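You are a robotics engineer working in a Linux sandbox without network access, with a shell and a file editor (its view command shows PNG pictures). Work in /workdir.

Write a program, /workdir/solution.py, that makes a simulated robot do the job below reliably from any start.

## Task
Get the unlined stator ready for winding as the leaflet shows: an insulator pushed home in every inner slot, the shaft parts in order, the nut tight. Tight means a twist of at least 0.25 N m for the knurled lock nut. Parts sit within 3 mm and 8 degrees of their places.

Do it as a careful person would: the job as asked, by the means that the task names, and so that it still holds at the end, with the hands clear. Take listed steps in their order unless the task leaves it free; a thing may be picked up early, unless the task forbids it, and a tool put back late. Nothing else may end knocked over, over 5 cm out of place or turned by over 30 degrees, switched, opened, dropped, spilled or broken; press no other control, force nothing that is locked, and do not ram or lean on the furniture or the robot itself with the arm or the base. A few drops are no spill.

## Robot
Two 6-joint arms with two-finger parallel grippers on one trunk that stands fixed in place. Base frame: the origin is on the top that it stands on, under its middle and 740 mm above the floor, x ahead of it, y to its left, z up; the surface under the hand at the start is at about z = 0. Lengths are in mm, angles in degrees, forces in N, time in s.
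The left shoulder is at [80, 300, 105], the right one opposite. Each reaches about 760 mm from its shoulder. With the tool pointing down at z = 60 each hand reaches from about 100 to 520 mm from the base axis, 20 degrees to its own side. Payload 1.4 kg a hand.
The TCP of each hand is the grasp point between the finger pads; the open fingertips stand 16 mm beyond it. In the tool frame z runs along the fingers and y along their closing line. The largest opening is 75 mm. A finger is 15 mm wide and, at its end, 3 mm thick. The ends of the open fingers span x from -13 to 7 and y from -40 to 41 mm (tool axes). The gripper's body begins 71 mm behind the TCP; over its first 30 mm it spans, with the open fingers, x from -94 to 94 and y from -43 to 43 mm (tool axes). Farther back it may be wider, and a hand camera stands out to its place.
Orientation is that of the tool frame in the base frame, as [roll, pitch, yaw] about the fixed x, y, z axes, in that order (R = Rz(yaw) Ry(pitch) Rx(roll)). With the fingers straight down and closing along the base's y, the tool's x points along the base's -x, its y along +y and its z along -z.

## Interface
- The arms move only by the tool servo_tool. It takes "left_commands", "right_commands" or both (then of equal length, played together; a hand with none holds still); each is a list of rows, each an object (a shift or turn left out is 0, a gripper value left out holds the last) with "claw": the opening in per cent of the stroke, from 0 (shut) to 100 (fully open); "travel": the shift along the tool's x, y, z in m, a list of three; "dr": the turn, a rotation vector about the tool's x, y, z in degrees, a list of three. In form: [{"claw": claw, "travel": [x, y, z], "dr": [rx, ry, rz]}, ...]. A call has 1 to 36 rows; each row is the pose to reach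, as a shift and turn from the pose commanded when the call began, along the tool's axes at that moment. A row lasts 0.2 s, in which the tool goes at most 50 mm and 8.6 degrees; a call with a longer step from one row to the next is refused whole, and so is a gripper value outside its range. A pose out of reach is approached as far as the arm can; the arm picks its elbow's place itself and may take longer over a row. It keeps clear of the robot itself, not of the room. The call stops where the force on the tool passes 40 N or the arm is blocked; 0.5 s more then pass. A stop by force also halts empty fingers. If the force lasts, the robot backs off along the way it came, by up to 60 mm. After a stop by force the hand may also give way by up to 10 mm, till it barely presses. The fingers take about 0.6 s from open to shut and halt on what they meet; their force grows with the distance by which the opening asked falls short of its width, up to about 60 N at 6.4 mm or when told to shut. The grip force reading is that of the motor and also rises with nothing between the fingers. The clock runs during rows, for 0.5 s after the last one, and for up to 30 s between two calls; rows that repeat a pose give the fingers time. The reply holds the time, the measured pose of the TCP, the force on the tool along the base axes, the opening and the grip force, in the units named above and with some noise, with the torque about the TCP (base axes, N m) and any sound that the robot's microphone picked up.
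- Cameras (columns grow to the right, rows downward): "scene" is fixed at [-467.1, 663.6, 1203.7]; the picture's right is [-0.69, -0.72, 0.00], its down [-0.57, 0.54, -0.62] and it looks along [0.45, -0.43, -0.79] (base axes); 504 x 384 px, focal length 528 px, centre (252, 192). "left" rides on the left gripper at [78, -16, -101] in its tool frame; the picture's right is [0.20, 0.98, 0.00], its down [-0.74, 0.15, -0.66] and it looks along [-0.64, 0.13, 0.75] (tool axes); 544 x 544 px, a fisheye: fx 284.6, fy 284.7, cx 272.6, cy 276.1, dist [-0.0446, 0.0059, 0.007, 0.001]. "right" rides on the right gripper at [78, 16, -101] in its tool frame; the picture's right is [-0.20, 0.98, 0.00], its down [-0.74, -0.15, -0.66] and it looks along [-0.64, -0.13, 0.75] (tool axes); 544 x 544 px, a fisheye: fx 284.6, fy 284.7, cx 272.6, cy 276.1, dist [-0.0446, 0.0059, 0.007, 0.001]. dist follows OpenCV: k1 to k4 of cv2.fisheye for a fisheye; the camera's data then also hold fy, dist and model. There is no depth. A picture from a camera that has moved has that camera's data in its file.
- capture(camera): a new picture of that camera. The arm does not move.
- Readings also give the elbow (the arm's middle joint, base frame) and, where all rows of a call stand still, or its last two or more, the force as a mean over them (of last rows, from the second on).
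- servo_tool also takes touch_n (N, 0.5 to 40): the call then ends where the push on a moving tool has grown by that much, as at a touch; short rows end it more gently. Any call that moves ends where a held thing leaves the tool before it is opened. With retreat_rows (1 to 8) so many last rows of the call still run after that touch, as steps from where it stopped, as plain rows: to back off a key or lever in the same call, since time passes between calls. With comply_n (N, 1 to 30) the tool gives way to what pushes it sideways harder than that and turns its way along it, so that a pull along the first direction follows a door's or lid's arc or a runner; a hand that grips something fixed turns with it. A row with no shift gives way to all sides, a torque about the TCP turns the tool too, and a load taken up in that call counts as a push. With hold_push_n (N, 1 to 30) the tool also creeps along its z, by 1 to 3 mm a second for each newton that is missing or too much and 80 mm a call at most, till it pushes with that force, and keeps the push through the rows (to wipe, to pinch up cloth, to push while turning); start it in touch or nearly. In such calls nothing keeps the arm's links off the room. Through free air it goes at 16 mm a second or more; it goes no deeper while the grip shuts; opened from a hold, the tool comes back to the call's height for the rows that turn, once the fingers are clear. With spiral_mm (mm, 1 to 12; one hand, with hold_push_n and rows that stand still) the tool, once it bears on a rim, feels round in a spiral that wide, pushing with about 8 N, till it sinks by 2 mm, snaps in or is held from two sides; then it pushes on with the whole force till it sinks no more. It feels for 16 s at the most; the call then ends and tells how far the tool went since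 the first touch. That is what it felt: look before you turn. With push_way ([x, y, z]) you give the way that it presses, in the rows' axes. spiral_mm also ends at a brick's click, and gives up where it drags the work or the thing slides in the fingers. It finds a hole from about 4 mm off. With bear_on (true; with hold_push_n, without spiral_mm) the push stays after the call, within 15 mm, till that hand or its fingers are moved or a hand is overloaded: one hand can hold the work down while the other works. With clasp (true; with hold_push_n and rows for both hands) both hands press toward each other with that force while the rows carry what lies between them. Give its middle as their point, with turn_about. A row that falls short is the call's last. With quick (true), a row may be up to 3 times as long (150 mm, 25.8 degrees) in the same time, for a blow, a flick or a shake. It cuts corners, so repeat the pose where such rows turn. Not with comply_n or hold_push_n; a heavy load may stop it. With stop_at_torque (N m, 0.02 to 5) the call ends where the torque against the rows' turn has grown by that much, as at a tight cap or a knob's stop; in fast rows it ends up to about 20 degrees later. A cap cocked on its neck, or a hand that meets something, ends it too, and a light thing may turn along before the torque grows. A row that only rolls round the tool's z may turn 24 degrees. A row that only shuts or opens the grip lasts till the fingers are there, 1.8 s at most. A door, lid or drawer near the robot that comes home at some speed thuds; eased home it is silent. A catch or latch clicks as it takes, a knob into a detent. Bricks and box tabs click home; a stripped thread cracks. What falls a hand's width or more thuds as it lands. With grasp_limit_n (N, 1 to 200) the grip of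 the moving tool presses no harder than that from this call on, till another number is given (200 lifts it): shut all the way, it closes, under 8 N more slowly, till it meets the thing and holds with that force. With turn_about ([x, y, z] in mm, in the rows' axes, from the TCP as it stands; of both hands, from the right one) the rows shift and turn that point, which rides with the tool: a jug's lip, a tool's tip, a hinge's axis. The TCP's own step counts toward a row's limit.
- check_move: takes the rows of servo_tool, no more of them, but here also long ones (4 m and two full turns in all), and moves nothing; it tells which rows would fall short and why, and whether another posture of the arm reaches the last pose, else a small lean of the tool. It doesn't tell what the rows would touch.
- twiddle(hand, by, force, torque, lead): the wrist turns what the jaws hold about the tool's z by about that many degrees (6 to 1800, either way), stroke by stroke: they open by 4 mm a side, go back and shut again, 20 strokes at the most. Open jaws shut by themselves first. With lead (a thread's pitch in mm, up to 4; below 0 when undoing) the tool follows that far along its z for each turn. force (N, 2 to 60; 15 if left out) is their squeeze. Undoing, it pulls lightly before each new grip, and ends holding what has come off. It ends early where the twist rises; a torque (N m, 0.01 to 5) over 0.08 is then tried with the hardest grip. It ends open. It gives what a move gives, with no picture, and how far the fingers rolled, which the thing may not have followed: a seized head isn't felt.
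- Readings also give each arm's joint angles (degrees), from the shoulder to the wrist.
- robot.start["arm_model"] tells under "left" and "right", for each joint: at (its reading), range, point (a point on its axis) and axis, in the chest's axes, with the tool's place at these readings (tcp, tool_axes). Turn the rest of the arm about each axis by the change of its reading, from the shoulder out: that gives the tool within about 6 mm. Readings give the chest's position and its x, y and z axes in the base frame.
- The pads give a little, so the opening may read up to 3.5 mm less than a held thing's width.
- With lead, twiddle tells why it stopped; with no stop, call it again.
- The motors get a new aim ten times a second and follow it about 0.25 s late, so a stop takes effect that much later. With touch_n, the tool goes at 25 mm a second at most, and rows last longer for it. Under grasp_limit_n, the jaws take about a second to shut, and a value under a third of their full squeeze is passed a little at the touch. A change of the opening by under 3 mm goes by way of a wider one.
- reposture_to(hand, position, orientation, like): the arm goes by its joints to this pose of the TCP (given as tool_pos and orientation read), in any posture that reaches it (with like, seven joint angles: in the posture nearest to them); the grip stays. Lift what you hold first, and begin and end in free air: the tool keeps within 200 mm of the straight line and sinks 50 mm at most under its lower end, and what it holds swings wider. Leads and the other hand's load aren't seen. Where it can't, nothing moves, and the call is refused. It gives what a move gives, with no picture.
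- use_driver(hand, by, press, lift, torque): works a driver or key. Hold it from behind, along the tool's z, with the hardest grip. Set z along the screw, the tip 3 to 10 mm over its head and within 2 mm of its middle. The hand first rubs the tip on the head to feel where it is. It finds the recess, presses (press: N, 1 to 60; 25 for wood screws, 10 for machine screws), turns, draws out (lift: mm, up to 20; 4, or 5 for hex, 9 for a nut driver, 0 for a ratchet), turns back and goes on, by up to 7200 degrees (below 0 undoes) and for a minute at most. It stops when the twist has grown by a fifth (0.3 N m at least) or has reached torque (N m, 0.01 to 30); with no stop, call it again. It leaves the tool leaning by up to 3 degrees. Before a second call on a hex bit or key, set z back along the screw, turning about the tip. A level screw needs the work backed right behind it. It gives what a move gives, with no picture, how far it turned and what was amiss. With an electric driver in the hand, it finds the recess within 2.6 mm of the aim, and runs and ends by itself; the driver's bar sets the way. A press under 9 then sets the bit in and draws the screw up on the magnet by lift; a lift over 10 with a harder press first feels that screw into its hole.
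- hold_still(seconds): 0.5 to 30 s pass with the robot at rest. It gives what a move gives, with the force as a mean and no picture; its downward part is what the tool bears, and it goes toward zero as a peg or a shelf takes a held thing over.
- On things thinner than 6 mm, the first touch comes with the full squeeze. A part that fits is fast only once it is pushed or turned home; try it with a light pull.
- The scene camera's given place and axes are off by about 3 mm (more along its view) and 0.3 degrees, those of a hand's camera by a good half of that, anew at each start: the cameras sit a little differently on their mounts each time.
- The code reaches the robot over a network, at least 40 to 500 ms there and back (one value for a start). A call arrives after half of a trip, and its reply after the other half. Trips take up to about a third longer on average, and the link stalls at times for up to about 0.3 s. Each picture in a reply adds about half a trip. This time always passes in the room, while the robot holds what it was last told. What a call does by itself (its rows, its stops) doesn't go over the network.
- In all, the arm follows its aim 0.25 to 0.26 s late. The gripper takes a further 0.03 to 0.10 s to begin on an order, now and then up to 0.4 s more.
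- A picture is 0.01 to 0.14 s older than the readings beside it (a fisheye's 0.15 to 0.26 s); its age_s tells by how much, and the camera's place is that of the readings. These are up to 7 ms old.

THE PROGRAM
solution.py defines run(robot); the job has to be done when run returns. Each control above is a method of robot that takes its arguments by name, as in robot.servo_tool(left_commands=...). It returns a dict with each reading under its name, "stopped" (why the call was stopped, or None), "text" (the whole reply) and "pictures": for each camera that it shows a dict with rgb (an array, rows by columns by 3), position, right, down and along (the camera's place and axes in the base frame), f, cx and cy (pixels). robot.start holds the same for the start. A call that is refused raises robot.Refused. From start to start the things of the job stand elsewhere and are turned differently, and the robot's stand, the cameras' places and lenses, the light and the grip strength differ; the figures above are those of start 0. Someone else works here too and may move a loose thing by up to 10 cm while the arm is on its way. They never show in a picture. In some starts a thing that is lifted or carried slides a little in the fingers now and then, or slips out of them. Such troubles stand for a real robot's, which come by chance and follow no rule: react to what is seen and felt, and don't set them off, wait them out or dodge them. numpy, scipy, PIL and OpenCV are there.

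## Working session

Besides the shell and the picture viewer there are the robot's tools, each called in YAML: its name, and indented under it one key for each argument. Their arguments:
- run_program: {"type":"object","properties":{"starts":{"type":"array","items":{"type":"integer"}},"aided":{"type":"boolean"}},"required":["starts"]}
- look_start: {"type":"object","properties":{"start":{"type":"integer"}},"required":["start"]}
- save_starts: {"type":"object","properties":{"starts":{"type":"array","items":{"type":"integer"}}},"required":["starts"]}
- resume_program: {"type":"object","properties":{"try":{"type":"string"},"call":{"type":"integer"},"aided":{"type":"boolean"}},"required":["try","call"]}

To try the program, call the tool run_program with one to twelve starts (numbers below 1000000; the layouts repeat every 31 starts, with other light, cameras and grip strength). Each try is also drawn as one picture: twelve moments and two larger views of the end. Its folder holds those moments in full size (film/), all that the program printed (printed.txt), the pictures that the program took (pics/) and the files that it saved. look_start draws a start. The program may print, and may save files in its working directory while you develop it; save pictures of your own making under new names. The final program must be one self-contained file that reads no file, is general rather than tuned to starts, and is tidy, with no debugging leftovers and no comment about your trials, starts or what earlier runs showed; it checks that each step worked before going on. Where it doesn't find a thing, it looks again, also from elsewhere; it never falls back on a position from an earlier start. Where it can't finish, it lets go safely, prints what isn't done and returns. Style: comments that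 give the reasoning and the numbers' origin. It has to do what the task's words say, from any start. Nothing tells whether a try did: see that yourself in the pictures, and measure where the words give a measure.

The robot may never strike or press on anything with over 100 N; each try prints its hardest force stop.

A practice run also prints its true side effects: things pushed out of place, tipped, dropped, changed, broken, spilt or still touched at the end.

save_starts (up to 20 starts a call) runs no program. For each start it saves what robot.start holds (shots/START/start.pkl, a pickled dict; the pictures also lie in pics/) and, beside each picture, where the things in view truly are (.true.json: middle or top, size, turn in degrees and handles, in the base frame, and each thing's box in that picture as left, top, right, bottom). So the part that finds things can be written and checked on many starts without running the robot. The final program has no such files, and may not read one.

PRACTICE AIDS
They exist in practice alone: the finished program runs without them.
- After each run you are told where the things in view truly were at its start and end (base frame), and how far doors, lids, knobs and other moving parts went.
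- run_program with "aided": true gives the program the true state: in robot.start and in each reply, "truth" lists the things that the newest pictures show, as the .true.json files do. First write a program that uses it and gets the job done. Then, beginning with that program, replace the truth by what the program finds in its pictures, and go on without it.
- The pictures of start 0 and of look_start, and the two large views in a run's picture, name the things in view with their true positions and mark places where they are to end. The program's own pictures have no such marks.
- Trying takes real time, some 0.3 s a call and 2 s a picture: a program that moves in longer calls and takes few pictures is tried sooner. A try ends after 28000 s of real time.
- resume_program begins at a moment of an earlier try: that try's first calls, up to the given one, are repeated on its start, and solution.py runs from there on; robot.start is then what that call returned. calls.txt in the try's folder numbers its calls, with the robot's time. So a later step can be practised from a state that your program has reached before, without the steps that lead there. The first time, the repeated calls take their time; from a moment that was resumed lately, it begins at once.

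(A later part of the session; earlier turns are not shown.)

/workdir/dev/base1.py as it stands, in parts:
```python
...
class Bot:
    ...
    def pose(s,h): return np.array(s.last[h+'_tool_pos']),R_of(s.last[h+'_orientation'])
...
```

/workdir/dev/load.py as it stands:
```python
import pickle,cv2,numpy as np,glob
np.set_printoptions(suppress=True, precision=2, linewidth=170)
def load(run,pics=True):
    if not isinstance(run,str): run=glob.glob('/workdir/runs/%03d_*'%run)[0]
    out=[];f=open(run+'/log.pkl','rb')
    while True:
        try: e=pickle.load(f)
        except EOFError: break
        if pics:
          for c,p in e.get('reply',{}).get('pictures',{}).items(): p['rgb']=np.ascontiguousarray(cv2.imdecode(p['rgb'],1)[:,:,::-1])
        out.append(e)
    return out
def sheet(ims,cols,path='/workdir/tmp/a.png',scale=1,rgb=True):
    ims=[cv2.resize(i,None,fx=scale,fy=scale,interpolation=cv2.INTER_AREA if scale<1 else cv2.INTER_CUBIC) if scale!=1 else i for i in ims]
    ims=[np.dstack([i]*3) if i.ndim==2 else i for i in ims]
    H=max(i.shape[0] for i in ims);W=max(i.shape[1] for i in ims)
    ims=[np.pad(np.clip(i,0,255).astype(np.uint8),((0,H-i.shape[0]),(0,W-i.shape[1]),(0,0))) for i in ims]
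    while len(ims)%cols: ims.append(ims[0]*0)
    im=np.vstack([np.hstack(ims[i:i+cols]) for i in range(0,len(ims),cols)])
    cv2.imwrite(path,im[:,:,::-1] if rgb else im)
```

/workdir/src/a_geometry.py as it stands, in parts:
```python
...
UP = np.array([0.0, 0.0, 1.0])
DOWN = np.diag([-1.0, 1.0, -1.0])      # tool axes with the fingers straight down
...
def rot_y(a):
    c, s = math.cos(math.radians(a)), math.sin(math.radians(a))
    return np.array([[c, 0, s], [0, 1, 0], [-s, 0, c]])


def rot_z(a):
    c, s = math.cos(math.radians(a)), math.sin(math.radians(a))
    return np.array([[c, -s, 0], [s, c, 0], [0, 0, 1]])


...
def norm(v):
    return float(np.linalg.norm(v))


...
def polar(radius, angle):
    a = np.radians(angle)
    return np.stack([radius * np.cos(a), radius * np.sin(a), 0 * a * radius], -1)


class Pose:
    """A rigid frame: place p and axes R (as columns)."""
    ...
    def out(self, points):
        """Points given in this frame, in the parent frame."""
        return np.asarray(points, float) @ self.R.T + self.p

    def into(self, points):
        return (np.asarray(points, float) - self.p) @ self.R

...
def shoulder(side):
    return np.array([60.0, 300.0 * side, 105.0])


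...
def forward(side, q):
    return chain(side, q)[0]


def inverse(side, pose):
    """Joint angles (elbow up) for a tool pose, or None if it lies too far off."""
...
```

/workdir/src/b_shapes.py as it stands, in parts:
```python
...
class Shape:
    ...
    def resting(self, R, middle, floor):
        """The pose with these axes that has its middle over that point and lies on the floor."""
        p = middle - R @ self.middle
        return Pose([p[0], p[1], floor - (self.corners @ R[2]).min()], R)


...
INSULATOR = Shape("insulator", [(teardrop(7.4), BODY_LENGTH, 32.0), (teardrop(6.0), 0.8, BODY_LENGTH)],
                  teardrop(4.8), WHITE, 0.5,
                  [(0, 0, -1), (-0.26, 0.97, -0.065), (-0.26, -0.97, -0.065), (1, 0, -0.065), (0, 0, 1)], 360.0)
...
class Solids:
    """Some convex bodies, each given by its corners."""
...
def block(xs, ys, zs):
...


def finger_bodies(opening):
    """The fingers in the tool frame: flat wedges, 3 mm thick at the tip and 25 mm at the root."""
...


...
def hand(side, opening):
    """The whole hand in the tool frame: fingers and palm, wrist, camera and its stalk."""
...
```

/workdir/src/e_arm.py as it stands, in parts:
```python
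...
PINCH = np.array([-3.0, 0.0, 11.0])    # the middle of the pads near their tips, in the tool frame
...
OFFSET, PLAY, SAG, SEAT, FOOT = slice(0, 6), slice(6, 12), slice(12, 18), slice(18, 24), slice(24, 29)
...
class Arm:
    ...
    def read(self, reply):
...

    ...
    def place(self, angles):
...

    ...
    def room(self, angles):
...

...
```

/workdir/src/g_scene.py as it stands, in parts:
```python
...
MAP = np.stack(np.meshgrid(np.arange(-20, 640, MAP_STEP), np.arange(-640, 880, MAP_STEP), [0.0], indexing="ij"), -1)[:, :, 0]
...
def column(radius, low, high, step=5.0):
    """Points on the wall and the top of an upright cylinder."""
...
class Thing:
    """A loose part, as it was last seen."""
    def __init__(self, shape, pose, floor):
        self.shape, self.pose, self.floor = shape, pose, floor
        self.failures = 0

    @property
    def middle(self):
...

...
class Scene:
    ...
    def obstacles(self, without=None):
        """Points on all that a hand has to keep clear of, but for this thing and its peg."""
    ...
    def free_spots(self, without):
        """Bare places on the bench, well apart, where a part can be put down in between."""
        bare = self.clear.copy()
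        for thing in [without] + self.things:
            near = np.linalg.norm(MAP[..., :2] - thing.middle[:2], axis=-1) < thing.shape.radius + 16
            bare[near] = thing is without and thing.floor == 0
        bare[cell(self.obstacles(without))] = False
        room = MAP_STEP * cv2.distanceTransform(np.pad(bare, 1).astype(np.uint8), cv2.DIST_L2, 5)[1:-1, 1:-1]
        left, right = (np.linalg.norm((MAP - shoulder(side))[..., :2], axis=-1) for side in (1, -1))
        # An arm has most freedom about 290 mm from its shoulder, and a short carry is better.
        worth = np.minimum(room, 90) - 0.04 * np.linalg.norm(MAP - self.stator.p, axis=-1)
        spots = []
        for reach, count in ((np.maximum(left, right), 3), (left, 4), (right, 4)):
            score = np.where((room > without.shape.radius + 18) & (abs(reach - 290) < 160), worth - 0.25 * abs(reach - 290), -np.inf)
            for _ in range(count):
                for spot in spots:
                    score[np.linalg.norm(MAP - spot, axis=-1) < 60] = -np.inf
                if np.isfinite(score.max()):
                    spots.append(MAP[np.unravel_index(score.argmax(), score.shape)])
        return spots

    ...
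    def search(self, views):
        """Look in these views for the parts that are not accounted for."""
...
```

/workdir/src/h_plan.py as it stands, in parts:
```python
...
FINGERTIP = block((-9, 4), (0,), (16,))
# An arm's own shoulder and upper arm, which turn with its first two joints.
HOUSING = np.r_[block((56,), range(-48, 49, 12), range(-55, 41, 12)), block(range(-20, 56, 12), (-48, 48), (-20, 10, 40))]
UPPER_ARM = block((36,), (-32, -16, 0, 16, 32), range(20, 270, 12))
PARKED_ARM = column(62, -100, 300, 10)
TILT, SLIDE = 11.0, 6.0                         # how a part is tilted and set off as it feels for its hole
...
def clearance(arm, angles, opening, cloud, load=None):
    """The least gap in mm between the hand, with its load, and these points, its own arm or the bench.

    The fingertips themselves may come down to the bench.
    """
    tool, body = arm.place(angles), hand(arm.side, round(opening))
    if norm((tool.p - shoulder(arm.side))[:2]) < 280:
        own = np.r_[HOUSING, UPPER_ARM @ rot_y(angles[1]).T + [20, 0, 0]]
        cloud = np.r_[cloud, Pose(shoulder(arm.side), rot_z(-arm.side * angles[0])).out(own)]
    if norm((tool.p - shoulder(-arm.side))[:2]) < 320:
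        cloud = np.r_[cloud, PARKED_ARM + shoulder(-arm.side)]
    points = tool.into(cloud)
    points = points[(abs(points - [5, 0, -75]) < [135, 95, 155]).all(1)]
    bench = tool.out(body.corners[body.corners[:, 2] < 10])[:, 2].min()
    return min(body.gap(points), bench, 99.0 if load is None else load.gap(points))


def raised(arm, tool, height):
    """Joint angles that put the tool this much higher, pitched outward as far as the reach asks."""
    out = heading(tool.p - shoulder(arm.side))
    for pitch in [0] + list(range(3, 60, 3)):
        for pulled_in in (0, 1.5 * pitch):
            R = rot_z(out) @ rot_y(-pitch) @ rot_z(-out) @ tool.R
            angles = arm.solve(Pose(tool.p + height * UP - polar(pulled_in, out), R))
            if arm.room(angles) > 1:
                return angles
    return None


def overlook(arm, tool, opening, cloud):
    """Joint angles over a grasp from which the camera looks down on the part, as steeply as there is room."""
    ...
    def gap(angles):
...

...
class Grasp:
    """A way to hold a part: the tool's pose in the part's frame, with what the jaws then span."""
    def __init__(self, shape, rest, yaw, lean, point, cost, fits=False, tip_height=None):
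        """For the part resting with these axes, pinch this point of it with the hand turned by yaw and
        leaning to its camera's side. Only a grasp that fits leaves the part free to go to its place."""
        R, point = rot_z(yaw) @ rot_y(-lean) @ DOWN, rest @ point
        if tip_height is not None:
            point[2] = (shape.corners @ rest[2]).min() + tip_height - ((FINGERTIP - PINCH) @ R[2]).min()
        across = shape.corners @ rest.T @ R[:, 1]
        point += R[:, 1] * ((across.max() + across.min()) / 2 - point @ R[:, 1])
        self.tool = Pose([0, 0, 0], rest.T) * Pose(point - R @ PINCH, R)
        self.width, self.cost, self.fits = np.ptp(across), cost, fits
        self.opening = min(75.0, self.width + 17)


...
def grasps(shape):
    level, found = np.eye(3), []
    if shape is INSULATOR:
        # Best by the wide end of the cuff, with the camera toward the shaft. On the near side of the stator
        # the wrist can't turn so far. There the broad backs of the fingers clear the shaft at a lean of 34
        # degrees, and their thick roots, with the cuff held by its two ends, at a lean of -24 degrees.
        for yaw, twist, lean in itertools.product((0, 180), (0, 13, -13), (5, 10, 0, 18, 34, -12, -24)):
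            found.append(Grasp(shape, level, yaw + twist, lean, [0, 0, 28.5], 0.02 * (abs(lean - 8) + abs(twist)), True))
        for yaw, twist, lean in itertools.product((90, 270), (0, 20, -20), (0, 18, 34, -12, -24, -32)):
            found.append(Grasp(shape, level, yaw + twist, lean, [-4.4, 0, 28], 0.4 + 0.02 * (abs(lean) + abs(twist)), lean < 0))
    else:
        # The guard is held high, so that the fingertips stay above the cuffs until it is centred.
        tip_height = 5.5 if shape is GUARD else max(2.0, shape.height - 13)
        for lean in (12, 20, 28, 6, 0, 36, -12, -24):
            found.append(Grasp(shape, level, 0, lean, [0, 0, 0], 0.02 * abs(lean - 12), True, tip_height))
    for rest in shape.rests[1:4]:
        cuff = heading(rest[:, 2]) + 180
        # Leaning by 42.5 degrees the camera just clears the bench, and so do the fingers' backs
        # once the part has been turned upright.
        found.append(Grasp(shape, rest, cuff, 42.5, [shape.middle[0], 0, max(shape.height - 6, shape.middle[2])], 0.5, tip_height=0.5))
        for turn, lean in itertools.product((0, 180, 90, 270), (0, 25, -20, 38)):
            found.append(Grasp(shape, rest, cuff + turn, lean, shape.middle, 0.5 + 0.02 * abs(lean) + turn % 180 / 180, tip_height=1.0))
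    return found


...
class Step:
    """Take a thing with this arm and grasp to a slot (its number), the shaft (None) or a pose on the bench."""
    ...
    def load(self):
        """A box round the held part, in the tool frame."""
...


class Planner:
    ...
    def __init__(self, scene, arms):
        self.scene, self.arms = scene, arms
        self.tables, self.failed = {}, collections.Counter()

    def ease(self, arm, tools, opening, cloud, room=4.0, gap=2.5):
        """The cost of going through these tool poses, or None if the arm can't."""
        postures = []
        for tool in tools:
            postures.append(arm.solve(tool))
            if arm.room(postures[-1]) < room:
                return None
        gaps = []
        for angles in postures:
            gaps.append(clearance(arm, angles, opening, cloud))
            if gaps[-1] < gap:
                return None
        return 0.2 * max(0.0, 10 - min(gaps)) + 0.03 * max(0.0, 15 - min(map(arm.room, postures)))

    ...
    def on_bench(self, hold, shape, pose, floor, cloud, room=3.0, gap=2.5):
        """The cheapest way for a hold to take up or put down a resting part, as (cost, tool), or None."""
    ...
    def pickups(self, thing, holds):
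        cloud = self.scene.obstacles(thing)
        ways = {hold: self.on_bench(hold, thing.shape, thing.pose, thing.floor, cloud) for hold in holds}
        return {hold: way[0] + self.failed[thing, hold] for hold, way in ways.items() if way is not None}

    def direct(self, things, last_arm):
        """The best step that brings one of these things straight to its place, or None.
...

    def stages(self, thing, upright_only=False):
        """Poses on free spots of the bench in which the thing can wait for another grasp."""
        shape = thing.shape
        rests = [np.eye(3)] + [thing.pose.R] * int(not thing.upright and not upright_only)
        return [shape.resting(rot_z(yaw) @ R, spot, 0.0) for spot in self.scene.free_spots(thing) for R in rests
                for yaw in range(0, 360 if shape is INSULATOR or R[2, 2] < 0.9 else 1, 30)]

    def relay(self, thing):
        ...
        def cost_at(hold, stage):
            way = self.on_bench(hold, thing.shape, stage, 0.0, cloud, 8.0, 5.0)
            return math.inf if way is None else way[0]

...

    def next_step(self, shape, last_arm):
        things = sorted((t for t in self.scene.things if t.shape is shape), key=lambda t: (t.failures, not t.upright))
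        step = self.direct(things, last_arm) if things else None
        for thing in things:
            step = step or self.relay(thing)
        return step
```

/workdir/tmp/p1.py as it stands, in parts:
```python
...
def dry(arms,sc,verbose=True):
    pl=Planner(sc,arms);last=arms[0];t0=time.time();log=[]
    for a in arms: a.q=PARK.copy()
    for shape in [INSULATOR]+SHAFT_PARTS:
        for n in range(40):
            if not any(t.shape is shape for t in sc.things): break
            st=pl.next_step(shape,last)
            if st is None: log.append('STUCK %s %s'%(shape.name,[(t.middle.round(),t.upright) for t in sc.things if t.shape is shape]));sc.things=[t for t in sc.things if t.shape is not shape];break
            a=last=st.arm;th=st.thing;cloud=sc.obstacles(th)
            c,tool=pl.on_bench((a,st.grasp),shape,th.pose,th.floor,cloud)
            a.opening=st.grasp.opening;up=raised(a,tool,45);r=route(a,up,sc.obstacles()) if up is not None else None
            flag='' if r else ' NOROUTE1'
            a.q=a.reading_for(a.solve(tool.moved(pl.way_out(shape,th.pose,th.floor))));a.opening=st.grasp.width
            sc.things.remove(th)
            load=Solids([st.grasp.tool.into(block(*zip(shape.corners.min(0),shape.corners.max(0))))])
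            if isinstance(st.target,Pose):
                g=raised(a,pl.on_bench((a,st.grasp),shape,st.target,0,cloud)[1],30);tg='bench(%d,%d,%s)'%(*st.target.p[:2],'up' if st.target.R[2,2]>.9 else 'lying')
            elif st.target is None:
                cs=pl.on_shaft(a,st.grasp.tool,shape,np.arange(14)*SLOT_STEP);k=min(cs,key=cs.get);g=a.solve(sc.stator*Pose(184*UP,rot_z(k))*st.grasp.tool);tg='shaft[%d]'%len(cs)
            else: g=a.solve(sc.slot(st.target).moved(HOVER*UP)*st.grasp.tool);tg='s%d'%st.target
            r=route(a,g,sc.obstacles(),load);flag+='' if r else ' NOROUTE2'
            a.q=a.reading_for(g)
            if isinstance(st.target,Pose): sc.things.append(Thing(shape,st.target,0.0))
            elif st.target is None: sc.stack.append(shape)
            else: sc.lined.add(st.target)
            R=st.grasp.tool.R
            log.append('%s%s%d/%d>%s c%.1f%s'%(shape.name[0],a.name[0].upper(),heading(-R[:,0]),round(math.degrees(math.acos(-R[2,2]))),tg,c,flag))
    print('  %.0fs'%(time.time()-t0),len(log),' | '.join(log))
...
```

```bash
cd /workdir && export OMP_NUM_THREADS=1 && cat > tmp/c2.py <<'E'
exec(open('dev/off.py').read())
import re
from scipy.optimize import minimize
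D=pickle.load(open('runs/023_start0/probe.pkl','rb'));S=[]
for opening,z,yaw,lean,rs,Q,t in D:
    m=re.search(r'\(row (\d+): (.*?); short by ([\d.]+) mm and ([\d.]+)',t)
    if m and 'body' in m.group(2) and opening<70:
        k=int(m.group(1))-1; lim=rs[k]+float(m.group(3)); R=rot_z(yaw)@rot_y(-lean)@DOWN
        if float(m.group(3))>9: lim=rs[k]+4
        tool=Pose(np.array([60+lim,300,z])-R@PINCH,R); q=inverse(1,tool)
        if q is not None: S.append((opening,z,yaw,lean,lim,tool,q))
def cloud(p,q):
    hx,hy,hb,ht,ux,uy,u0,fr,fh=p[:9]
    H=np.r_[block((hx,),np.linspace(-hy,hy,7),np.linspace(hb,ht,8)),block(np.linspace(-20,hx,6)[:-1],(-hy,hy),np.linspace(hb,ht,5)),block(np.linspace(-20,hx,6)[:-1],np.linspace(-hy,hy,7)[1:-1],(ht,))]
    U=np.r_[block((ux,),np.linspace(-uy,uy,5),np.linspace(u0,260,22)),block((ux-14,ux-28),(-uy,uy),np.linspace(u0,260,22))]
    own=np.r_[H,U@rot_y(q[1]).T+[20,0,0]]
    return np.r_[Pose(shoulder(1),rot_z(-q[0])).out(own),column(fr,fh-30,fh,9)+[60,300,0]]
def body(p,opening):
    cx,y0,y1,z0=p[9:13]
    wrist = np.array([[x - 44, y, z] for x, y, _ in polar(36.0, np.arange(0, 360, 45.0)) for z in (-100, -200)])
    return Solids(finger_bodies(opening) + [wrist, block((68, cx), (y0, y1), (z0, -139)), block((-20, 72), (-31, 15), (-108, -139))])
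def res(p):
    B={o:body(p,o) for o in (20,42)};out=[]
    for o,z,yaw,lean,lim,tool,q in S:
        P=tool.into(cloud(p,q));P=P[(abs(P - [5, 0, -75]) < [135, 95, 155]).all(1)]
        out.append(B[o].gap(P))
    return np.array(out)
p0=np.array([56,48,-55,40,36,32,20,42,60,110,-31,-1,-97.])
print(len(S),res(p0).std(),res(p0).mean())
fit=least_squares(lambda p:np.r_[res(p),0.1*(p-p0)],p0,loss='soft_l1',f_scale=2,diff_step=None,x_scale=1,max_nfev=25)
r=res(fit.x);print(fit.x.round(),r.std(),r.mean())
for s,x in zip(S,r):
    if abs(x)>5: print(s[:5],round(x,1))
E
time python3 tmp/c2.py
```

```text
211 5.737500765933126 -2.0998205686212454
[ 56.  50. -58.  39.  28.  27.  18.  42.  60. 110. -31.  -1. -97.] 5.3689940467848745 -0.8648259482535886
(20, 25, 0, 0, 161.0) -8.4
(20, 25, 0, 34, 218.0) -7.2
(20, 25, 20, 0, 112.0) -10.7
(20, 25, 20, 15, 148.0) -9.9
(20, 25, 20, 34, 157.0) -11.9
(20, 25, -20, 0, 161.0) -7.5
(20, 25, -20, 34, 209.0) -6.5
(20, 25, 45, 15, 115.0) -9.2
(20, 25, -45, 0, 115.0) -5.8
(20, 25, -45, 15, 126.0) -12.7
(20, 25, -45, 34, 132.0) -6.2
(20, 25, 70, 15, 118.0) 9.0
(20, 25, -70, -36, 94.0) 7.7
(20, 25, 90, -36, 91.0) -5.1
(20, 25, 90, 15, 112.0) 9.9
(20, 25, 110, -24, 116.0) -5.8
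(20, 25, 110, 0, 113.0) 5.7
(20, 25, 110, 15, 109.0) -9.4
(20, 50, 0, 15, 187.0) -11.1
(20, 50, 20, -24, 68.0) -7.0
(20, 50, 20, 15, 106.0) -9.0
(20, 50, 20, 34, 168.0) -12.5
(20, 50, -20, 15, 182.0) -10.0
(20, 50, 45, -12, 85.0) 8.9
(20, 50, 45, 0, 96.0) 6.7
(20, 50, -45, -12, 104.0) 6.3
(20, 50, -45, 0, 108.0) 9.5
(20, 50, -45, 34, 127.0) -8.9
(20, 50, -90, -36, 90.0) -5.8
(20, 50, 110, -24, 108.0) -7.0
(20, 50, 110, -12, 109.0) -5.3
(20, 50, 110, 15, 100.0) -9.1
(42, 25, 0, 0, 161.0) -8.4
(42, 25, 0, 34, 218.0) -7.2
(42, 25, 20, 0, 112.0) -10.7
(42, 25, 20, 15, 148.0) -9.9
(42, 25, 20, 34, 157.0) -11.9
(42, 25, -20, 0, 161.0) -7.5
(42, 25, -20, 34, 209.0) -6.5
(42, 25, -45, 0, 115.0) -5.8
(42, 25, -45, 15, 126.0) -12.7
(42, 25, -45, 34, 132.0) -6.2
(42, 25, 70, -12, 105.0) 6.2
(42, 25, 70, 0, 115.0) 6.0
(42, 25, 70, 15, 122.0) 9.1
(42, 25, -70, -12, 106.0) 6.2
(42, 25, -70, 15, 121.0) 9.0
(42, 25, 90, -36, 100.0) -5.2
(42, 25, 90, 15, 117.0) 10.3
(42, 25, -90, -36, 100.0) -5.2
(42, 25, -90, 15, 117.0) 10.3
(42, 25, 110, 0, 124.0) 12.0
(42, 50, 0, 15, 187.0) -11.1
(42, 50, 20, -24, 68.0) -7.0
(42, 50, 20, 15, 106.0) -9.0
(42, 50, 20, 34, 168.0) -12.5
(42, 50, -20, 15, 182.0) -10.0
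(42, 50, 45, -12, 90.0) 8.7
(42, 50, 45, 0, 101.0) 7.2
(42, 50, -45, -12, 104.0) 6.3
(42, 50, -45, 0, 108.0) 9.5
(42, 50, -45, 34, 134.0) -5.1
(42, 50, 70, -12, 105.0) 6.0
(42, 50, 70, 15, 119.0) 8.8
(42, 50, -70, -12, 104.0) 5.5
(42, 50, -70, 15, 120.0) 9.1
(42, 50, 90, 15, 113.0) 6.3
(42, 50, -90, -36, 102.0) -5.2
(42, 50, -90, 15, 112.0) 5.3
(42, 50, 110, -36, 121.0) -5.3
(42, 50, 110, 0, 120.0) 8.2
(42, 50, 110, 15, 112.0) -5.6
real	0m27.621s
user	0m27.554s
sys	0m0.052s
```

```bash
cd /workdir && python3 - <<'E'
import json,numpy as np,math
for s in range(31):
    T={}
    for c in ('scene','left','right'):
        d=json.load(open('shots/%d/pics/000_%s.true.json'%(s,c)))
        d=d if isinstance(d,list) else d.get('things',d)
        for t in d:
            T[(t['name'],tuple(t.get('centre',t.get('middle'))))]=t
    out=[]
    for (n,c),t in T.items():
        for side in (1,-1):
            v=np.array(c[:2])-[60,300*side];r=np.linalg.norm(v)
            if r<135 and c[2]<40 : out.append('%s r%d z%d yaw%d tilt%d'%(n[:6],r,c[2],side*((t['yaw']-math.degrees(math.atan2(v[1],v[0]))+180)%360-180),t.get('tilt',0)))
        if np.hypot(*c[:2])<150: out.append('MAST %s %s'%(n[:6],c))
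    print(s,len(T),out)
E
```

```text
0 16 ['MAST slot i (140.0, -52.0, 28.0)', 'slot i r122 z16 yaw-148 tilt0']
1 16 ['slot i r94 z16 yaw68 tilt0', 'MAST slot i (145.0, -5.0, 16.0)']
2 16 ['slot i r131 z16 yaw-6 tilt0', 'MAST green  (96.0, -45.0, 5.0)']
3 16 ['slot i r130 z16 yaw-15 tilt0', 'MAST slot i (140.0, 32.0, 16.0)']
4 16 ['slot i r121 z16 yaw-56 tilt0', 'slot i r100 z16 yaw52 tilt0', 'slot i r120 z16 yaw-64 tilt0']
5 16 ['MAST slot i (132.0, 48.0, 16.0)']
6 16 ['slot i r96 z28 yaw2 tilt0', 'MAST black  (107.0, -50.0, 10.0)']
7 16 ['slot i r102 z16 yaw-60 tilt0', 'slot i r104 z16 yaw144 tilt0']
8 16 ['slot i r125 z16 yaw-126 tilt0']
9 16 []
10 16 []
11 16 ['slot i r118 z16 yaw138 tilt0']
12 16 ['slot i r100 z16 yaw69 tilt0', 'brass  r133 z17 yaw145 tilt0']
13 16 ['MAST brass  (59.0, 65.0, 17.0)']
14 16 ['MAST slot i (141.0, -43.0, 16.0)']
15 16 ['slot i r127 z16 yaw71 tilt0']
16 16 ['slot i r133 z6 yaw165 tilt86', 'MAST slot i (105.0, 91.0, 16.0)', 'MAST slot i (128.0, -22.0, 16.0)', 'slot i r95 z16 yaw-147 tilt0', 'slot i r120 z28 yaw11 tilt0', 'slot i r118 z28 yaw-4 tilt0']
17 16 ['MAST slot i (121.0, 57.0, 28.0)', 'MAST slot i (119.0, 23.0, 28.0)', 'MAST slot i (117.0, -11.0, 28.0)']
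18 16 []
19 16 ['slot i r115 z16 yaw118 tilt0', 'slot i r106 z16 yaw-127 tilt0', 'brass  r117 z17 yaw-50 tilt0']
20 16 ['brass  r89 z17 yaw-27 tilt0']
21 16 ['slot i r116 z16 yaw-3 tilt0']
22 16 ['slot i r86 z16 yaw53 tilt0']
23 16 ['slot i r132 z16 yaw155 tilt0', 'MAST slot i (136.0, 12.0, 28.0)', 'MAST slot i (131.0, -22.0, 28.0)', 'MAST slot i (120.0, -89.0, 28.0)']
24 16 ['slot i r116 z16 yaw-105 tilt0', 'MAST brass  (64.0, 120.0, 17.0)']
25 16 []
26 16 []
27 16 []
28 16 []
29 16 ['slot i r102 z16 yaw-63 tilt0', 'slot i r91 z16 yaw89 tilt0', 'brass  r124 z17 yaw-55 tilt0']
30 16 []
```

```bash
cd /workdir && export OMP_NUM_THREADS=1 && cat > tmp/c3.py <<'E'
src=open('tmp/c2.py').read(); exec(src[:src.index('def cloud')])
S=[s for s in S if s[4]<200 and s[3]<30]
names='hr y0 y1 ux uy0 uy1 u0 fr fh cx c0 c1 cz px slope fx'.split()
def cloud(p,q):
    hr,y0,y1,ux,uy0,uy1,u0,fr,fh=p[:9]
    a=np.radians(np.arange(-90,121,15)); arc=np.c_[np.cos(a),0*a,np.sin(a)]
    H=np.concatenate([hr*arc+[20,y,0] for y in np.linspace(y0,y1,7)]+[r*arc[::2]+[20,y,0] for y in (y0,y1) for r in (hr-12,hr-24)])
    U=np.r_[block((ux,),np.linspace(uy0,uy1,5),np.linspace(u0,200,16)),block((ux-14,ux-28),(uy0,uy1),np.linspace(u0,200,16))]
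    own=np.r_[H,U@rot_y(q[1]).T+[20,0,0]]
    F=np.concatenate([polar(fr,np.arange(-90,91,12.))+[60,300,z] for z in (fh-24,fh-12,fh)])
    return np.r_[Pose(shoulder(1),rot_z(-q[0])).out(own),F]
def body(p,opening):
    cx,y0,y1,z0,px,slope,fx=p[9:]
    profile = [(4, 16), (fx, -65), (-97, -65), (-97, -53), (-9, 16)]
    finger = np.array([(x, opening / 2 + thick * (3 + slope/100 * (16 - z)), z) for x, z in profile for thick in (0, 1)])
    wrist = np.array([[x - 44, y, z] for x, y, _ in polar(36.0, np.arange(0, 360, 45.0)) for z in (-100, -200)])
    return Solids([finger, finger * [1, -1, 1], block((-100, px), (-43, 43), (-65, -101)),wrist, block((68, cx), (y0, y1), (z0, -139)), block((-20, 72), (-31, 15), (-108, -139))])
def res(p):
    B={o:body(p,o) for o in (20,42)};out=[]
    for o,z,yaw,lean,lim,tool,q in S:
        P=tool.into(cloud(p,q));P=P[(abs(P - [5, 0, -75]) < [135, 95, 155]).all(1)]
        out.append(B[o].gap(P))
    return np.array(out)
p0=np.array([36,-40,40,26,-25,25,20,42,60,110,-31,-1,-97.,10,28,10]);sig=np.array([6,8,8,6,8,8,10,8,10,6,5,5,6,6,3,5.])
if sys.argv[1]=='fixed': sig[9:]=1e-3
rng=np.random.default_rng(0);m=p0.copy();s=sig.copy();t0=time.time()
def cost(p): r=res(p);return np.sum(np.sqrt(r*r+4))+0.7*np.sum(((p-p0)/sig)**2)
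while time.time()-t0<200:
    X=m+s*rng.standard_normal((40,len(m)));c=np.array([cost(x) for x in X]);E_=X[np.argsort(c)[:10]]
    s=0.8*s+0.2*np.sqrt(((E_-m)**2).mean(0));m=E_.mean(0)
r=res(m);print(dict(zip(names,m.round())),r.std(),r.mean())
print([(s[:5],round(x)) for s,x in zip(S,r) if abs(x)>4.5])
E
(python3 tmp/c3.py fixed > tmp/o0.txt & python3 tmp/c3.py free > tmp/o1.txt; wait); cat tmp/o0.txt tmp/o1.txt | sed 's/np.float64//g'
```

```text
{'hr': (45.0), 'y0': (-23.0), 'y1': (16.0), 'ux': (26.0), 'uy0': (-23.0), 'uy1': (36.0), 'u0': (7.0), 'fr': (51.0), 'fh': (60.0), 'cx': (110.0), 'c0': (-31.0), 'c1': (-1.0), 'cz': (-97.0), 'px': (10.0), 'slope': (28.0), 'fx': (10.0)} 2.8315718977815933 -0.14526617066608224
[((20, 25, 0, 15, 198.0), -7), ((20, 25, 20, 15, 148.0), -5), ((20, 25, -45, -24, 109.0), -5), ((20, 25, 110, -12, 114.0), -5), ((20, 25, 110, 15, 109.0), -5), ((20, 50, 0, 15, 187.0), -5), ((20, 50, -45, -24, 93.0), -7), ((20, 50, -70, -36, 80.0), -7), ((20, 50, 110, -24, 108.0), -7), ((42, 25, 0, 15, 198.0), -7), ((42, 25, 20, 15, 148.0), -5), ((42, 25, -45, -24, 109.0), -5), ((42, 25, 110, -36, 121.0), 6), ((42, 50, 0, 15, 187.0), -5), ((42, 50, -45, -24, 93.0), -7), ((42, 50, 90, 15, 113.0), 5), ((42, 50, 110, 0, 120.0), 5)]
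{'hr': (42.0), 'y0': (-21.0), 'y1': (16.0), 'ux': (31.0), 'uy0': (-38.0), 'uy1': (40.0), 'u0': (5.0), 'fr': (49.0), 'fh': (66.0), 'cx': (108.0), 'c0': (-27.0), 'c1': (-17.0), 'cz': (-95.0), 'px': (8.0), 'slope': (35.0), 'fx': (13.0)} 1.8885262931948195 0.05570037591400262
[((20, 25, 20, -12, 96.0), 5), ((20, 25, 90, 15, 112.0), 6), ((42, 25, 20, -12, 96.0), 5), ((42, 25, 110, -36, 121.0), 8)]
```

```bash
cd /workdir && export OMP_NUM_THREADS=1 && cp -r src src_bak1 && python3 - <<'E'
s=open('src/h_plan.py').read()
def rep(a,b):
    global s
    assert s.count(a)==1,(s.count(a),a)
    s=s.replace(a,b)
def span(a,b,new):
    global s
    i=s.index(a);j=s.index(b,i)
    s=s[:i]+new+s[j:]
span("# An arm's own shoulder and upper arm","PARKED_ARM",'''# What the robot keeps a hand away from on its own arm, as fitted to check_move's answers: the foot
# and the shoulder's drum, which turn with the first joint, and the upper arm.
HOUSING = np.concatenate([polar(49.0, np.arange(-90, 91, 12.0)) - z * UP for z in (45, 57, 69)]
                         + [polar(r, np.arange(-90, 121, 15.0))[:, [0, 2, 1]] + [20, y, 0]
                            for r, y in ((43, -21), (43, -7), (43, 7), (43, 21), (28, -21), (28, 21))])
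UPPER_ARM = np.r_[block((25,), (-30, -15, 0, 15, 30), range(8, 270, 12)), block((10, -5), (-30, 30), range(8, 270, 12))]
''')
span("    tool, body = arm.place(angles), hand(","def raised",'''    tool, body, gap = arm.place(angles), hand(arm.side, round(opening)), 99.0

    def near(points):
        return points[(abs(points - [5, 0, -75]) < [135, 95, 155]).all(1)]

    if norm((tool.p - shoulder(arm.side))[:2]) < 280:
        # The robot goes by its readings, and its margin leaves about 6 mm for their errors.
        q = angles - arm.model.errors[OFFSET]
        own = Pose(shoulder(arm.side), rot_z(-arm.side * q[0])).out(np.r_[HOUSING, UPPER_ARM @ rot_y(q[1]).T + [20, 0, 0]])
        gap = min(body.gap(near(forward(arm.side, q).into(own))), body.gap(near(tool.into(own))) + 6)
    if norm((tool.p - shoulder(-arm.side))[:2]) < 320:
        cloud = np.r_[cloud, PARKED_ARM + shoulder(-arm.side)]
    points = near(tool.into(cloud))
    bench = tool.out(body.corners[body.corners[:, 2] < 10])[:, 2].min()
    return min(gap, body.gap(points), bench, 99.0 if load is None else load.gap(points))


''')
rep("self.width + 17","self.width + 14")
span("        for yaw, twist, lean in itertools.product((0, 180), (0, 13","    else:\n        # The guard",'''        for yaw, twist, lean in itertools.product((0, 180), (0, 13, -13), (5, 10, 0, 18, 34, -12, -24, -33)):
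            found.append(Grasp(shape, level, yaw + twist, lean, [0, 0, 28.5], 0.02 * (abs(lean - 8) + abs(twist)), True))
        for yaw, twist, lean in itertools.product((90, 270), (0, 20, -20), (0, 18, 34, -12, -24, -33)):
            found.append(Grasp(shape, level, yaw + twist, lean, [-4.4, 0, 28], 0.4 + 0.02 * (abs(lean) + abs(twist)), lean < 0))
        # Gripped aslant, it may turn in the jaws, so that is only for getting it out of a tight spot.
        for yaw, lean in itertools.product((45, 135, 225, 315), (0, -12, -24, -33)):
            found.append(Grasp(shape, level, yaw, lean, [-4.4, 0, 28], 3.0))
''')
rep("(12, 20, 28, 6, 0, 36, -12, -24)","(12, 16, 20, 28, 8, 4, 0, 36, -12, -24, -33)")
span("        found.append(Grasp(shape, rest, cuff, 42.5","        for turn, lean in",'''        for turn, end in ((0, max(shape.height - 6, shape.middle[2])), (180, 6.0))[:1 + (shape is INSULATOR)]:
            found.append(Grasp(shape, rest, cuff + turn, 42.5, [shape.middle[0], 0, end], 0.5, tip_height=0.5))
''')
rep("self.tables, self.failed = {}, collections.Counter()","self.tables, self.failed = {}, collections.Counter()\n        self.daring = 0.0                  # mm taken off the gap asked for round a part in a tight spot")
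rep("        return 0.2 * max(0.0, 10 - min(gaps)) + 0.03 * max(0.0, 15 - min(map(arm.room, postures)))",
"""        # With the elbow under 55 degrees the arm is nearly straight, and comes to rest less exactly.
        return 0.2 * max(0.0, 10 - min(gaps)) + 0.03 * max(0.0, 15 - min(map(arm.room, postures))) \\
            + 0.04 * max(0.0, 55 - postures[0][2])""")
rep("way = self.on_bench(hold, thing.shape, stage, 0.0, cloud, 8.0, 5.0)","way = self.on_bench(hold, thing.shape, stage, 0.0, cloud, 6.0, 3.5)")
rep("ways = {hold: self.on_bench(hold, thing.shape, thing.pose, thing.floor, cloud) for hold in holds}",
    "ways = {hold: self.on_bench(hold, thing.shape, thing.pose, thing.floor, cloud, 3.0, 2.5 - self.daring) for hold in holds}")
span("    def stages(self","\n\0" if 0 else "    def next_step",'''    def stages(self, thing):
        """Poses on free spots of the bench in which the thing can wait for another grasp."""
        shape, upness = thing.shape, thing.pose.R[2, 2]
        rests = [np.eye(3)] + ([] if upness > 0.9 else [thing.pose.R] if upness > -0.9 else shape.rests[1:3])
        return [shape.resting(rot_z(yaw) @ R, spot, 0.0) for spot in self.scene.free_spots(thing) for R in rests
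                for yaw in range(0, 360 if shape is INSULATOR or R[2, 2] < 0.9 else 1, 30)]

    def relay(self, thing, holding=None):
        """The first step of the shortest chain of regrasps that ends with the thing in its place, or None.

        The rest of the chain is kept with the thing, so that the next plan can only be shorter.
        """
        goals, stages, cloud = self.goals(thing.shape), self.stages(thing) + thing.chain, self.scene.obstacles(thing)
        holds = list(itertools.product(self.arms, grasps(thing.shape)))

        @functools.cache
        def cost_at(hold, stage):
            way = self.on_bench(hold, thing.shape, stage, 0.0, cloud, 6.0, 3.5)
            return math.inf if way is None else way[0]

        def cheapest(options):
            return min(options, key=lambda option: option[0], default=(math.inf, None))

        def possible(options):
            return {key: option for key, option in options.items() if option[0] < math.inf}

        firsts = {holding: 0.0} if holding else self.pickups(thing, holds)
        in_hand = {hold: (cost, []) for hold, cost in firsts.items()}
        for _ in range(3):
            put_down = possible({stage: cheapest((cost + cost_at(hold, stage), chain + [(hold, stage)])
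                                                 for hold, (cost, chain) in in_hand.items()) for stage in stages})
            cost, chain = cheapest((cost + cost_at(hold, stage) + min(goals[hold].values()), chain)
                                   for stage, (cost, chain) in put_down.items() for hold in goals)
            if cost < math.inf:
                thing.chain = [stage for _, stage in chain[1:]]
                return Step(thing, *chain[0][0], chain[0][1])
            in_hand = possible({hold: cheapest((cost + cost_at(hold, stage), chain) for stage, (cost, chain) in put_down.items())
                                for hold in holds})
        return None

''')
s=s[:s.index("    def next_step")]+'''    def next_step(self, shape, last_arm):
        """The next step for a part of this kind; the gaps asked for are cut only if there is no other."""
        things = sorted((t for t in self.scene.things if t.shape is shape), key=lambda t: (t.failures, not t.upright))
        for self.daring in (0.0, 2.5, 5.0) if things else ():
            step = self.direct(things, last_arm)
            for thing in things:
                step = step or self.relay(thing)
            if step is not None:
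                return step
        return None

'''
open('src/h_plan.py','w').write(s)
s=open('src/g_scene.py').read()
rep("        self.failures = 0\n","        self.failures = 0\n        self.chain = []                    # where it is planned to be put down on its way\n")
rep("""        worth = np.minimum(room, 90) - 0.04 * np.linalg.norm(MAP - self.stator.p, axis=-1)
""","""        # The mast and the arms' feet leave a hand little room.
        worth = np.minimum(room, 90) - 0.04 * np.linalg.norm(MAP - self.stator.p, axis=-1) \\
            - np.maximum(0, 165 - np.minimum(np.linalg.norm(MAP, axis=-1), np.minimum(left, right)))
""")
open('src/g_scene.py','w').write(s)
s=open('tmp/p1.py').read()
rep("c,tool=pl.on_bench((a,st.grasp),shape,th.pose,th.floor,cloud)","c,tool=pl.on_bench((a,st.grasp),shape,th.pose,th.floor,cloud,3,2.5-pl.daring)")
rep("up=raised(a,tool,45)","up=overlook(a,tool,a.opening,cloud)")
rep("flag='' if r else ' NOROUTE1'","flag=('' if r else ' NOROUTE1')+(' DARING' if pl.daring else '')")
rep("sc.things.append(Thing(shape,st.target,0.0))","th.pose,th.floor=st.target,0.0;sc.things.append(th)")
rep("round(math.degrees(math.acos(-R[2,2]))),tg","round(math.degrees(math.asin(R[2,0]*-1))),tg")
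open('tmp/p1.py','w').write(s)
E
(python3 tmp/p1.py 0 > tmp/o0.txt 2>&1 & python3 tmp/p1.py 1 > tmp/o1.txt 2>&1; wait); cat tmp/o0.txt tmp/o1.txt | cut -c1-1500
```

```text
_start0
  14s 20 iL0/0>s2 c0.2 | iL0/0>s8 c0.2 | iL0/0>s9 c0.2 | iL0/0>s10 c0.2 | iL0/5>s13 c0.1 | iL0/-12>s7 c0.7 | iL-13/0>s3 c0.5 | iL0/0>s1 c0.8 | iL0/0>s0 c0.2 | iL0/5>s12 c0.7 | iL180/34>s5 c0.5 | iL-90/-33>s11 c1.1 | iR13/-12>s6 c1.8 | iR180/5>bench(228,-33,up) c0.2 | iL180/34>s4 c0.5 | rL0/20>shaft[5] c0.2 | bL0/28>shaft[5] c0.3 | gL0/20>shaft[5] c0.2 | bL0/28>shaft[5] c0.4 | lR0/28>shaft[4] c0.3
_start3
  11s 19 iL0/0>s9 c0.2 | iL0/0>s1 c0.2 | iL0/0>s10 c0.2 | iL0/0>s8 c0.2 | iL0/0>s11 c0.2 | iL0/5>s0 c0.1 | iL0/5>s13 c0.1 | iL0/0>s2 c0.2 | iL0/-12>s3 c0.4 | iL0/0>s12 c0.4 | iL13/-12>s7 c0.7 | iL180/34>s4 c0.5 | iL-69/-24>s6 c1.9 | iL-69/-24>s5 c2.4 | rL0/20>shaft[5] c0.2 | bL0/28>shaft[5] c0.3 | gL0/20>shaft[5] c0.2 | bL0/28>shaft[5] c0.3 | lL0/20>shaft[5] c0.2
_start5
  24s 25 iL0/-12>s2 c0.4 | iL0/-12>s7 c0.4 | iL180/34>s5 c0.5 | iL-69/-24>s10 c1.3 | iR0/0>s11 c0.8 | iR0/0>s6 c0.2 | iR0/10>s0 c0.0 | iR-13/-12>s12 c0.9 | iR180/34>s8 c0.5 | iR0/10>s13 c1.3 | iL180/34>s4 c1.7 | iR15/0>bench(100,144,lying) c1.0 | iR-74/-86>bench(107,-123,lying) c0.5 | iR0/86>bench(352,-402,lying) c0.5 | iR-74/-44>bench(157,-575,up) c0.5 | iR0/10>s1 c0.0 | iR-74/-44>bench(157,-575,up) c0.5 | iR0/10>s3 c0.0 | iR180/-44>bench(59,-556,up) c0.5 | iR180/34>s9 c0.6 | rL0/28>shaft[5] c0.3 | bR0/28>shaft[5] c0.3 | gR0/20>shaft[4] c0.2 | bR0/28>shaft[5] c0.3 | lR0/28>shaft[5] c0.3
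_start7
  31s 25 iL0/0>s2 c0.2 | iL0/0>s8 c0.2 | iL0/0>s1 c0.2 | iL0/-12>s7 c0.4 | iL0/5>s0 c0.1 | iL0/5>s13 c1.0 | iR0/-24>s11 c0.8 | iR180/34>s10 c0.9 | iR-69/-33>s9 c2.9 | iR0/10>bench(119,118,up) c0.7 | iL0/5>s12 c0.1 | iR0/10>bench(111,-121,up) c0.0 | iL-13/-12>s3 c0.7 | iL-109/0>bench(110,-127,up) c2.2 | iR0/-24>s6 c0.6 | iL90/-12>bench(111,116,up) c0.7 | iL180/34>s5 c0.5 | iR180/10>bench(103,-124,up) c0.0 | iL180/34>s4 c0.5 | rL0/20>shaft[5] c0.2 | bL0/28>shaft[5] c0.3 | gR0/8>bench(116,116,up) c0.6 | gL0/20>shaft[5] c0.2 | bL0/20>shaft[5] c0.2 | lR0/36>shaft[5] c0.5
_start1
  17s 21 iL0/0>s2 c0.2 | iL0/0>s1 c0.2 | iL0/5>s0 c0.1 | iL0/5>s9 c0.1 | iL0/10>s13 c0.0 | iL-13/-24>s3 c1.1 | iL-13/-12>s8 c1.7 | iR-13/-12>s7 c0.7 | iR-13/-12>s12 c0.7 | iR0/-12>s11 c1.0 | iR0/-12>s6 c0.4 | iR180/34>s10 c0.5 | iL-90/0>bench(385,371,up) c1.1 | iL180/34>s5 c0.5 | iL180/5>bench(131,106,up) c0.1 | iL180/34>s4 c0.5 | rL0/20>shaft[5] c0.2 | bL0/28>shaft[5] c0.3 | gL0/20>shaft[5] c0.2 | bR0/28>shaft[5] c0.3 | lR0/28>shaft[5] c0.3
_start4
  13s 20 iL0/0>s9 c0.2 | iL0/0>s1 c0.2 | iL0/0>s8 c0.2 | iL0/0>s2 c0.2 | iL0/0>s12 c0.2 | iL0/5>s13 c0.4 | iL0/0>s11 c0.8 | iL0/5>s0 c0.1 | iL0/-12>s3 c1.4 | iL-13/-33>s4 c1.1 | iL180/34>s6 c1.7 NOROUTE1 | iR0/-33>s7 c0.8 | iR-90/-33>s10 c1.1 | iR74/-44>bench(89,139,up) c1.4 | iL70/-24>s5 c1.3 | rL0/20>shaft[4] c0.2 | bL0/28>shaft[4] c0.3 | gL0/20>shaft[5] c0.2 | bL0/20>shaft[4] c0.2 | lL0/36>shaft[5] c0.5
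_start6
  10s 19 iL0/-12>s7 c0.4 | iL0/-12>s2 c0.5 | iR0/0>s6 c0.2 | iR0/0>s11 c0.8 | iR0/10>s13 c0.0 | iR0/10>s1 c0.0 | iR0/5>s5 c0.7 | iR-13/0>s12 c1.3 | iR-69/-24>s0 c1.6 | iR180/34>s10 c1.1 | iR180/34>s9 c1.3 | iR70/-24>s8 c2.3 | iL-13/-24>s3 c1.3 | iL70/-33>s4 c1.5 | rL0/-24>shaft[1] c1.2 | bL0/28>shaft[3] c0.3 | gR0/20>shaft[5] c0.2 | bR0/20>shaft[4] c0.2 | lR0/20>shaft[5] c0.2
_start8
  15s 22 iL0/0>s2 c0.8 | iL-13/-12>s3 c0.7 | iL-13/-12>s8 c0.7 | iL0/10>s10 c0.0 | iR0/0>s6 c0.2 | iR0/0>s12 c0.2 | iR-13/0>s7 c0.4 | iR0/10>s13 c0.0 | iR13/-12>s11 c1.0 | iR180/34>s9 c0.5 | iR70/-24>s4 c1.3 | iL70/-33>s0 c1.6 | iL-109/0>bench(348,216,up) c1.1 | iL180/34>s5 c0.5 | iR74/-44>bench(379,-185,up) c0.5 | iR-90/-33>s1 c1.1 | rR0/28>shaft[5] c0.3 | bL0/28>shaft[4] c0.3 | gL0/8>bench(80,-140,up) c1.4 | gR0/20>shaft[4] c0.2 | bR0/20>shaft[4] c0.2 | lR0/28>shaft[5] c0.3
```

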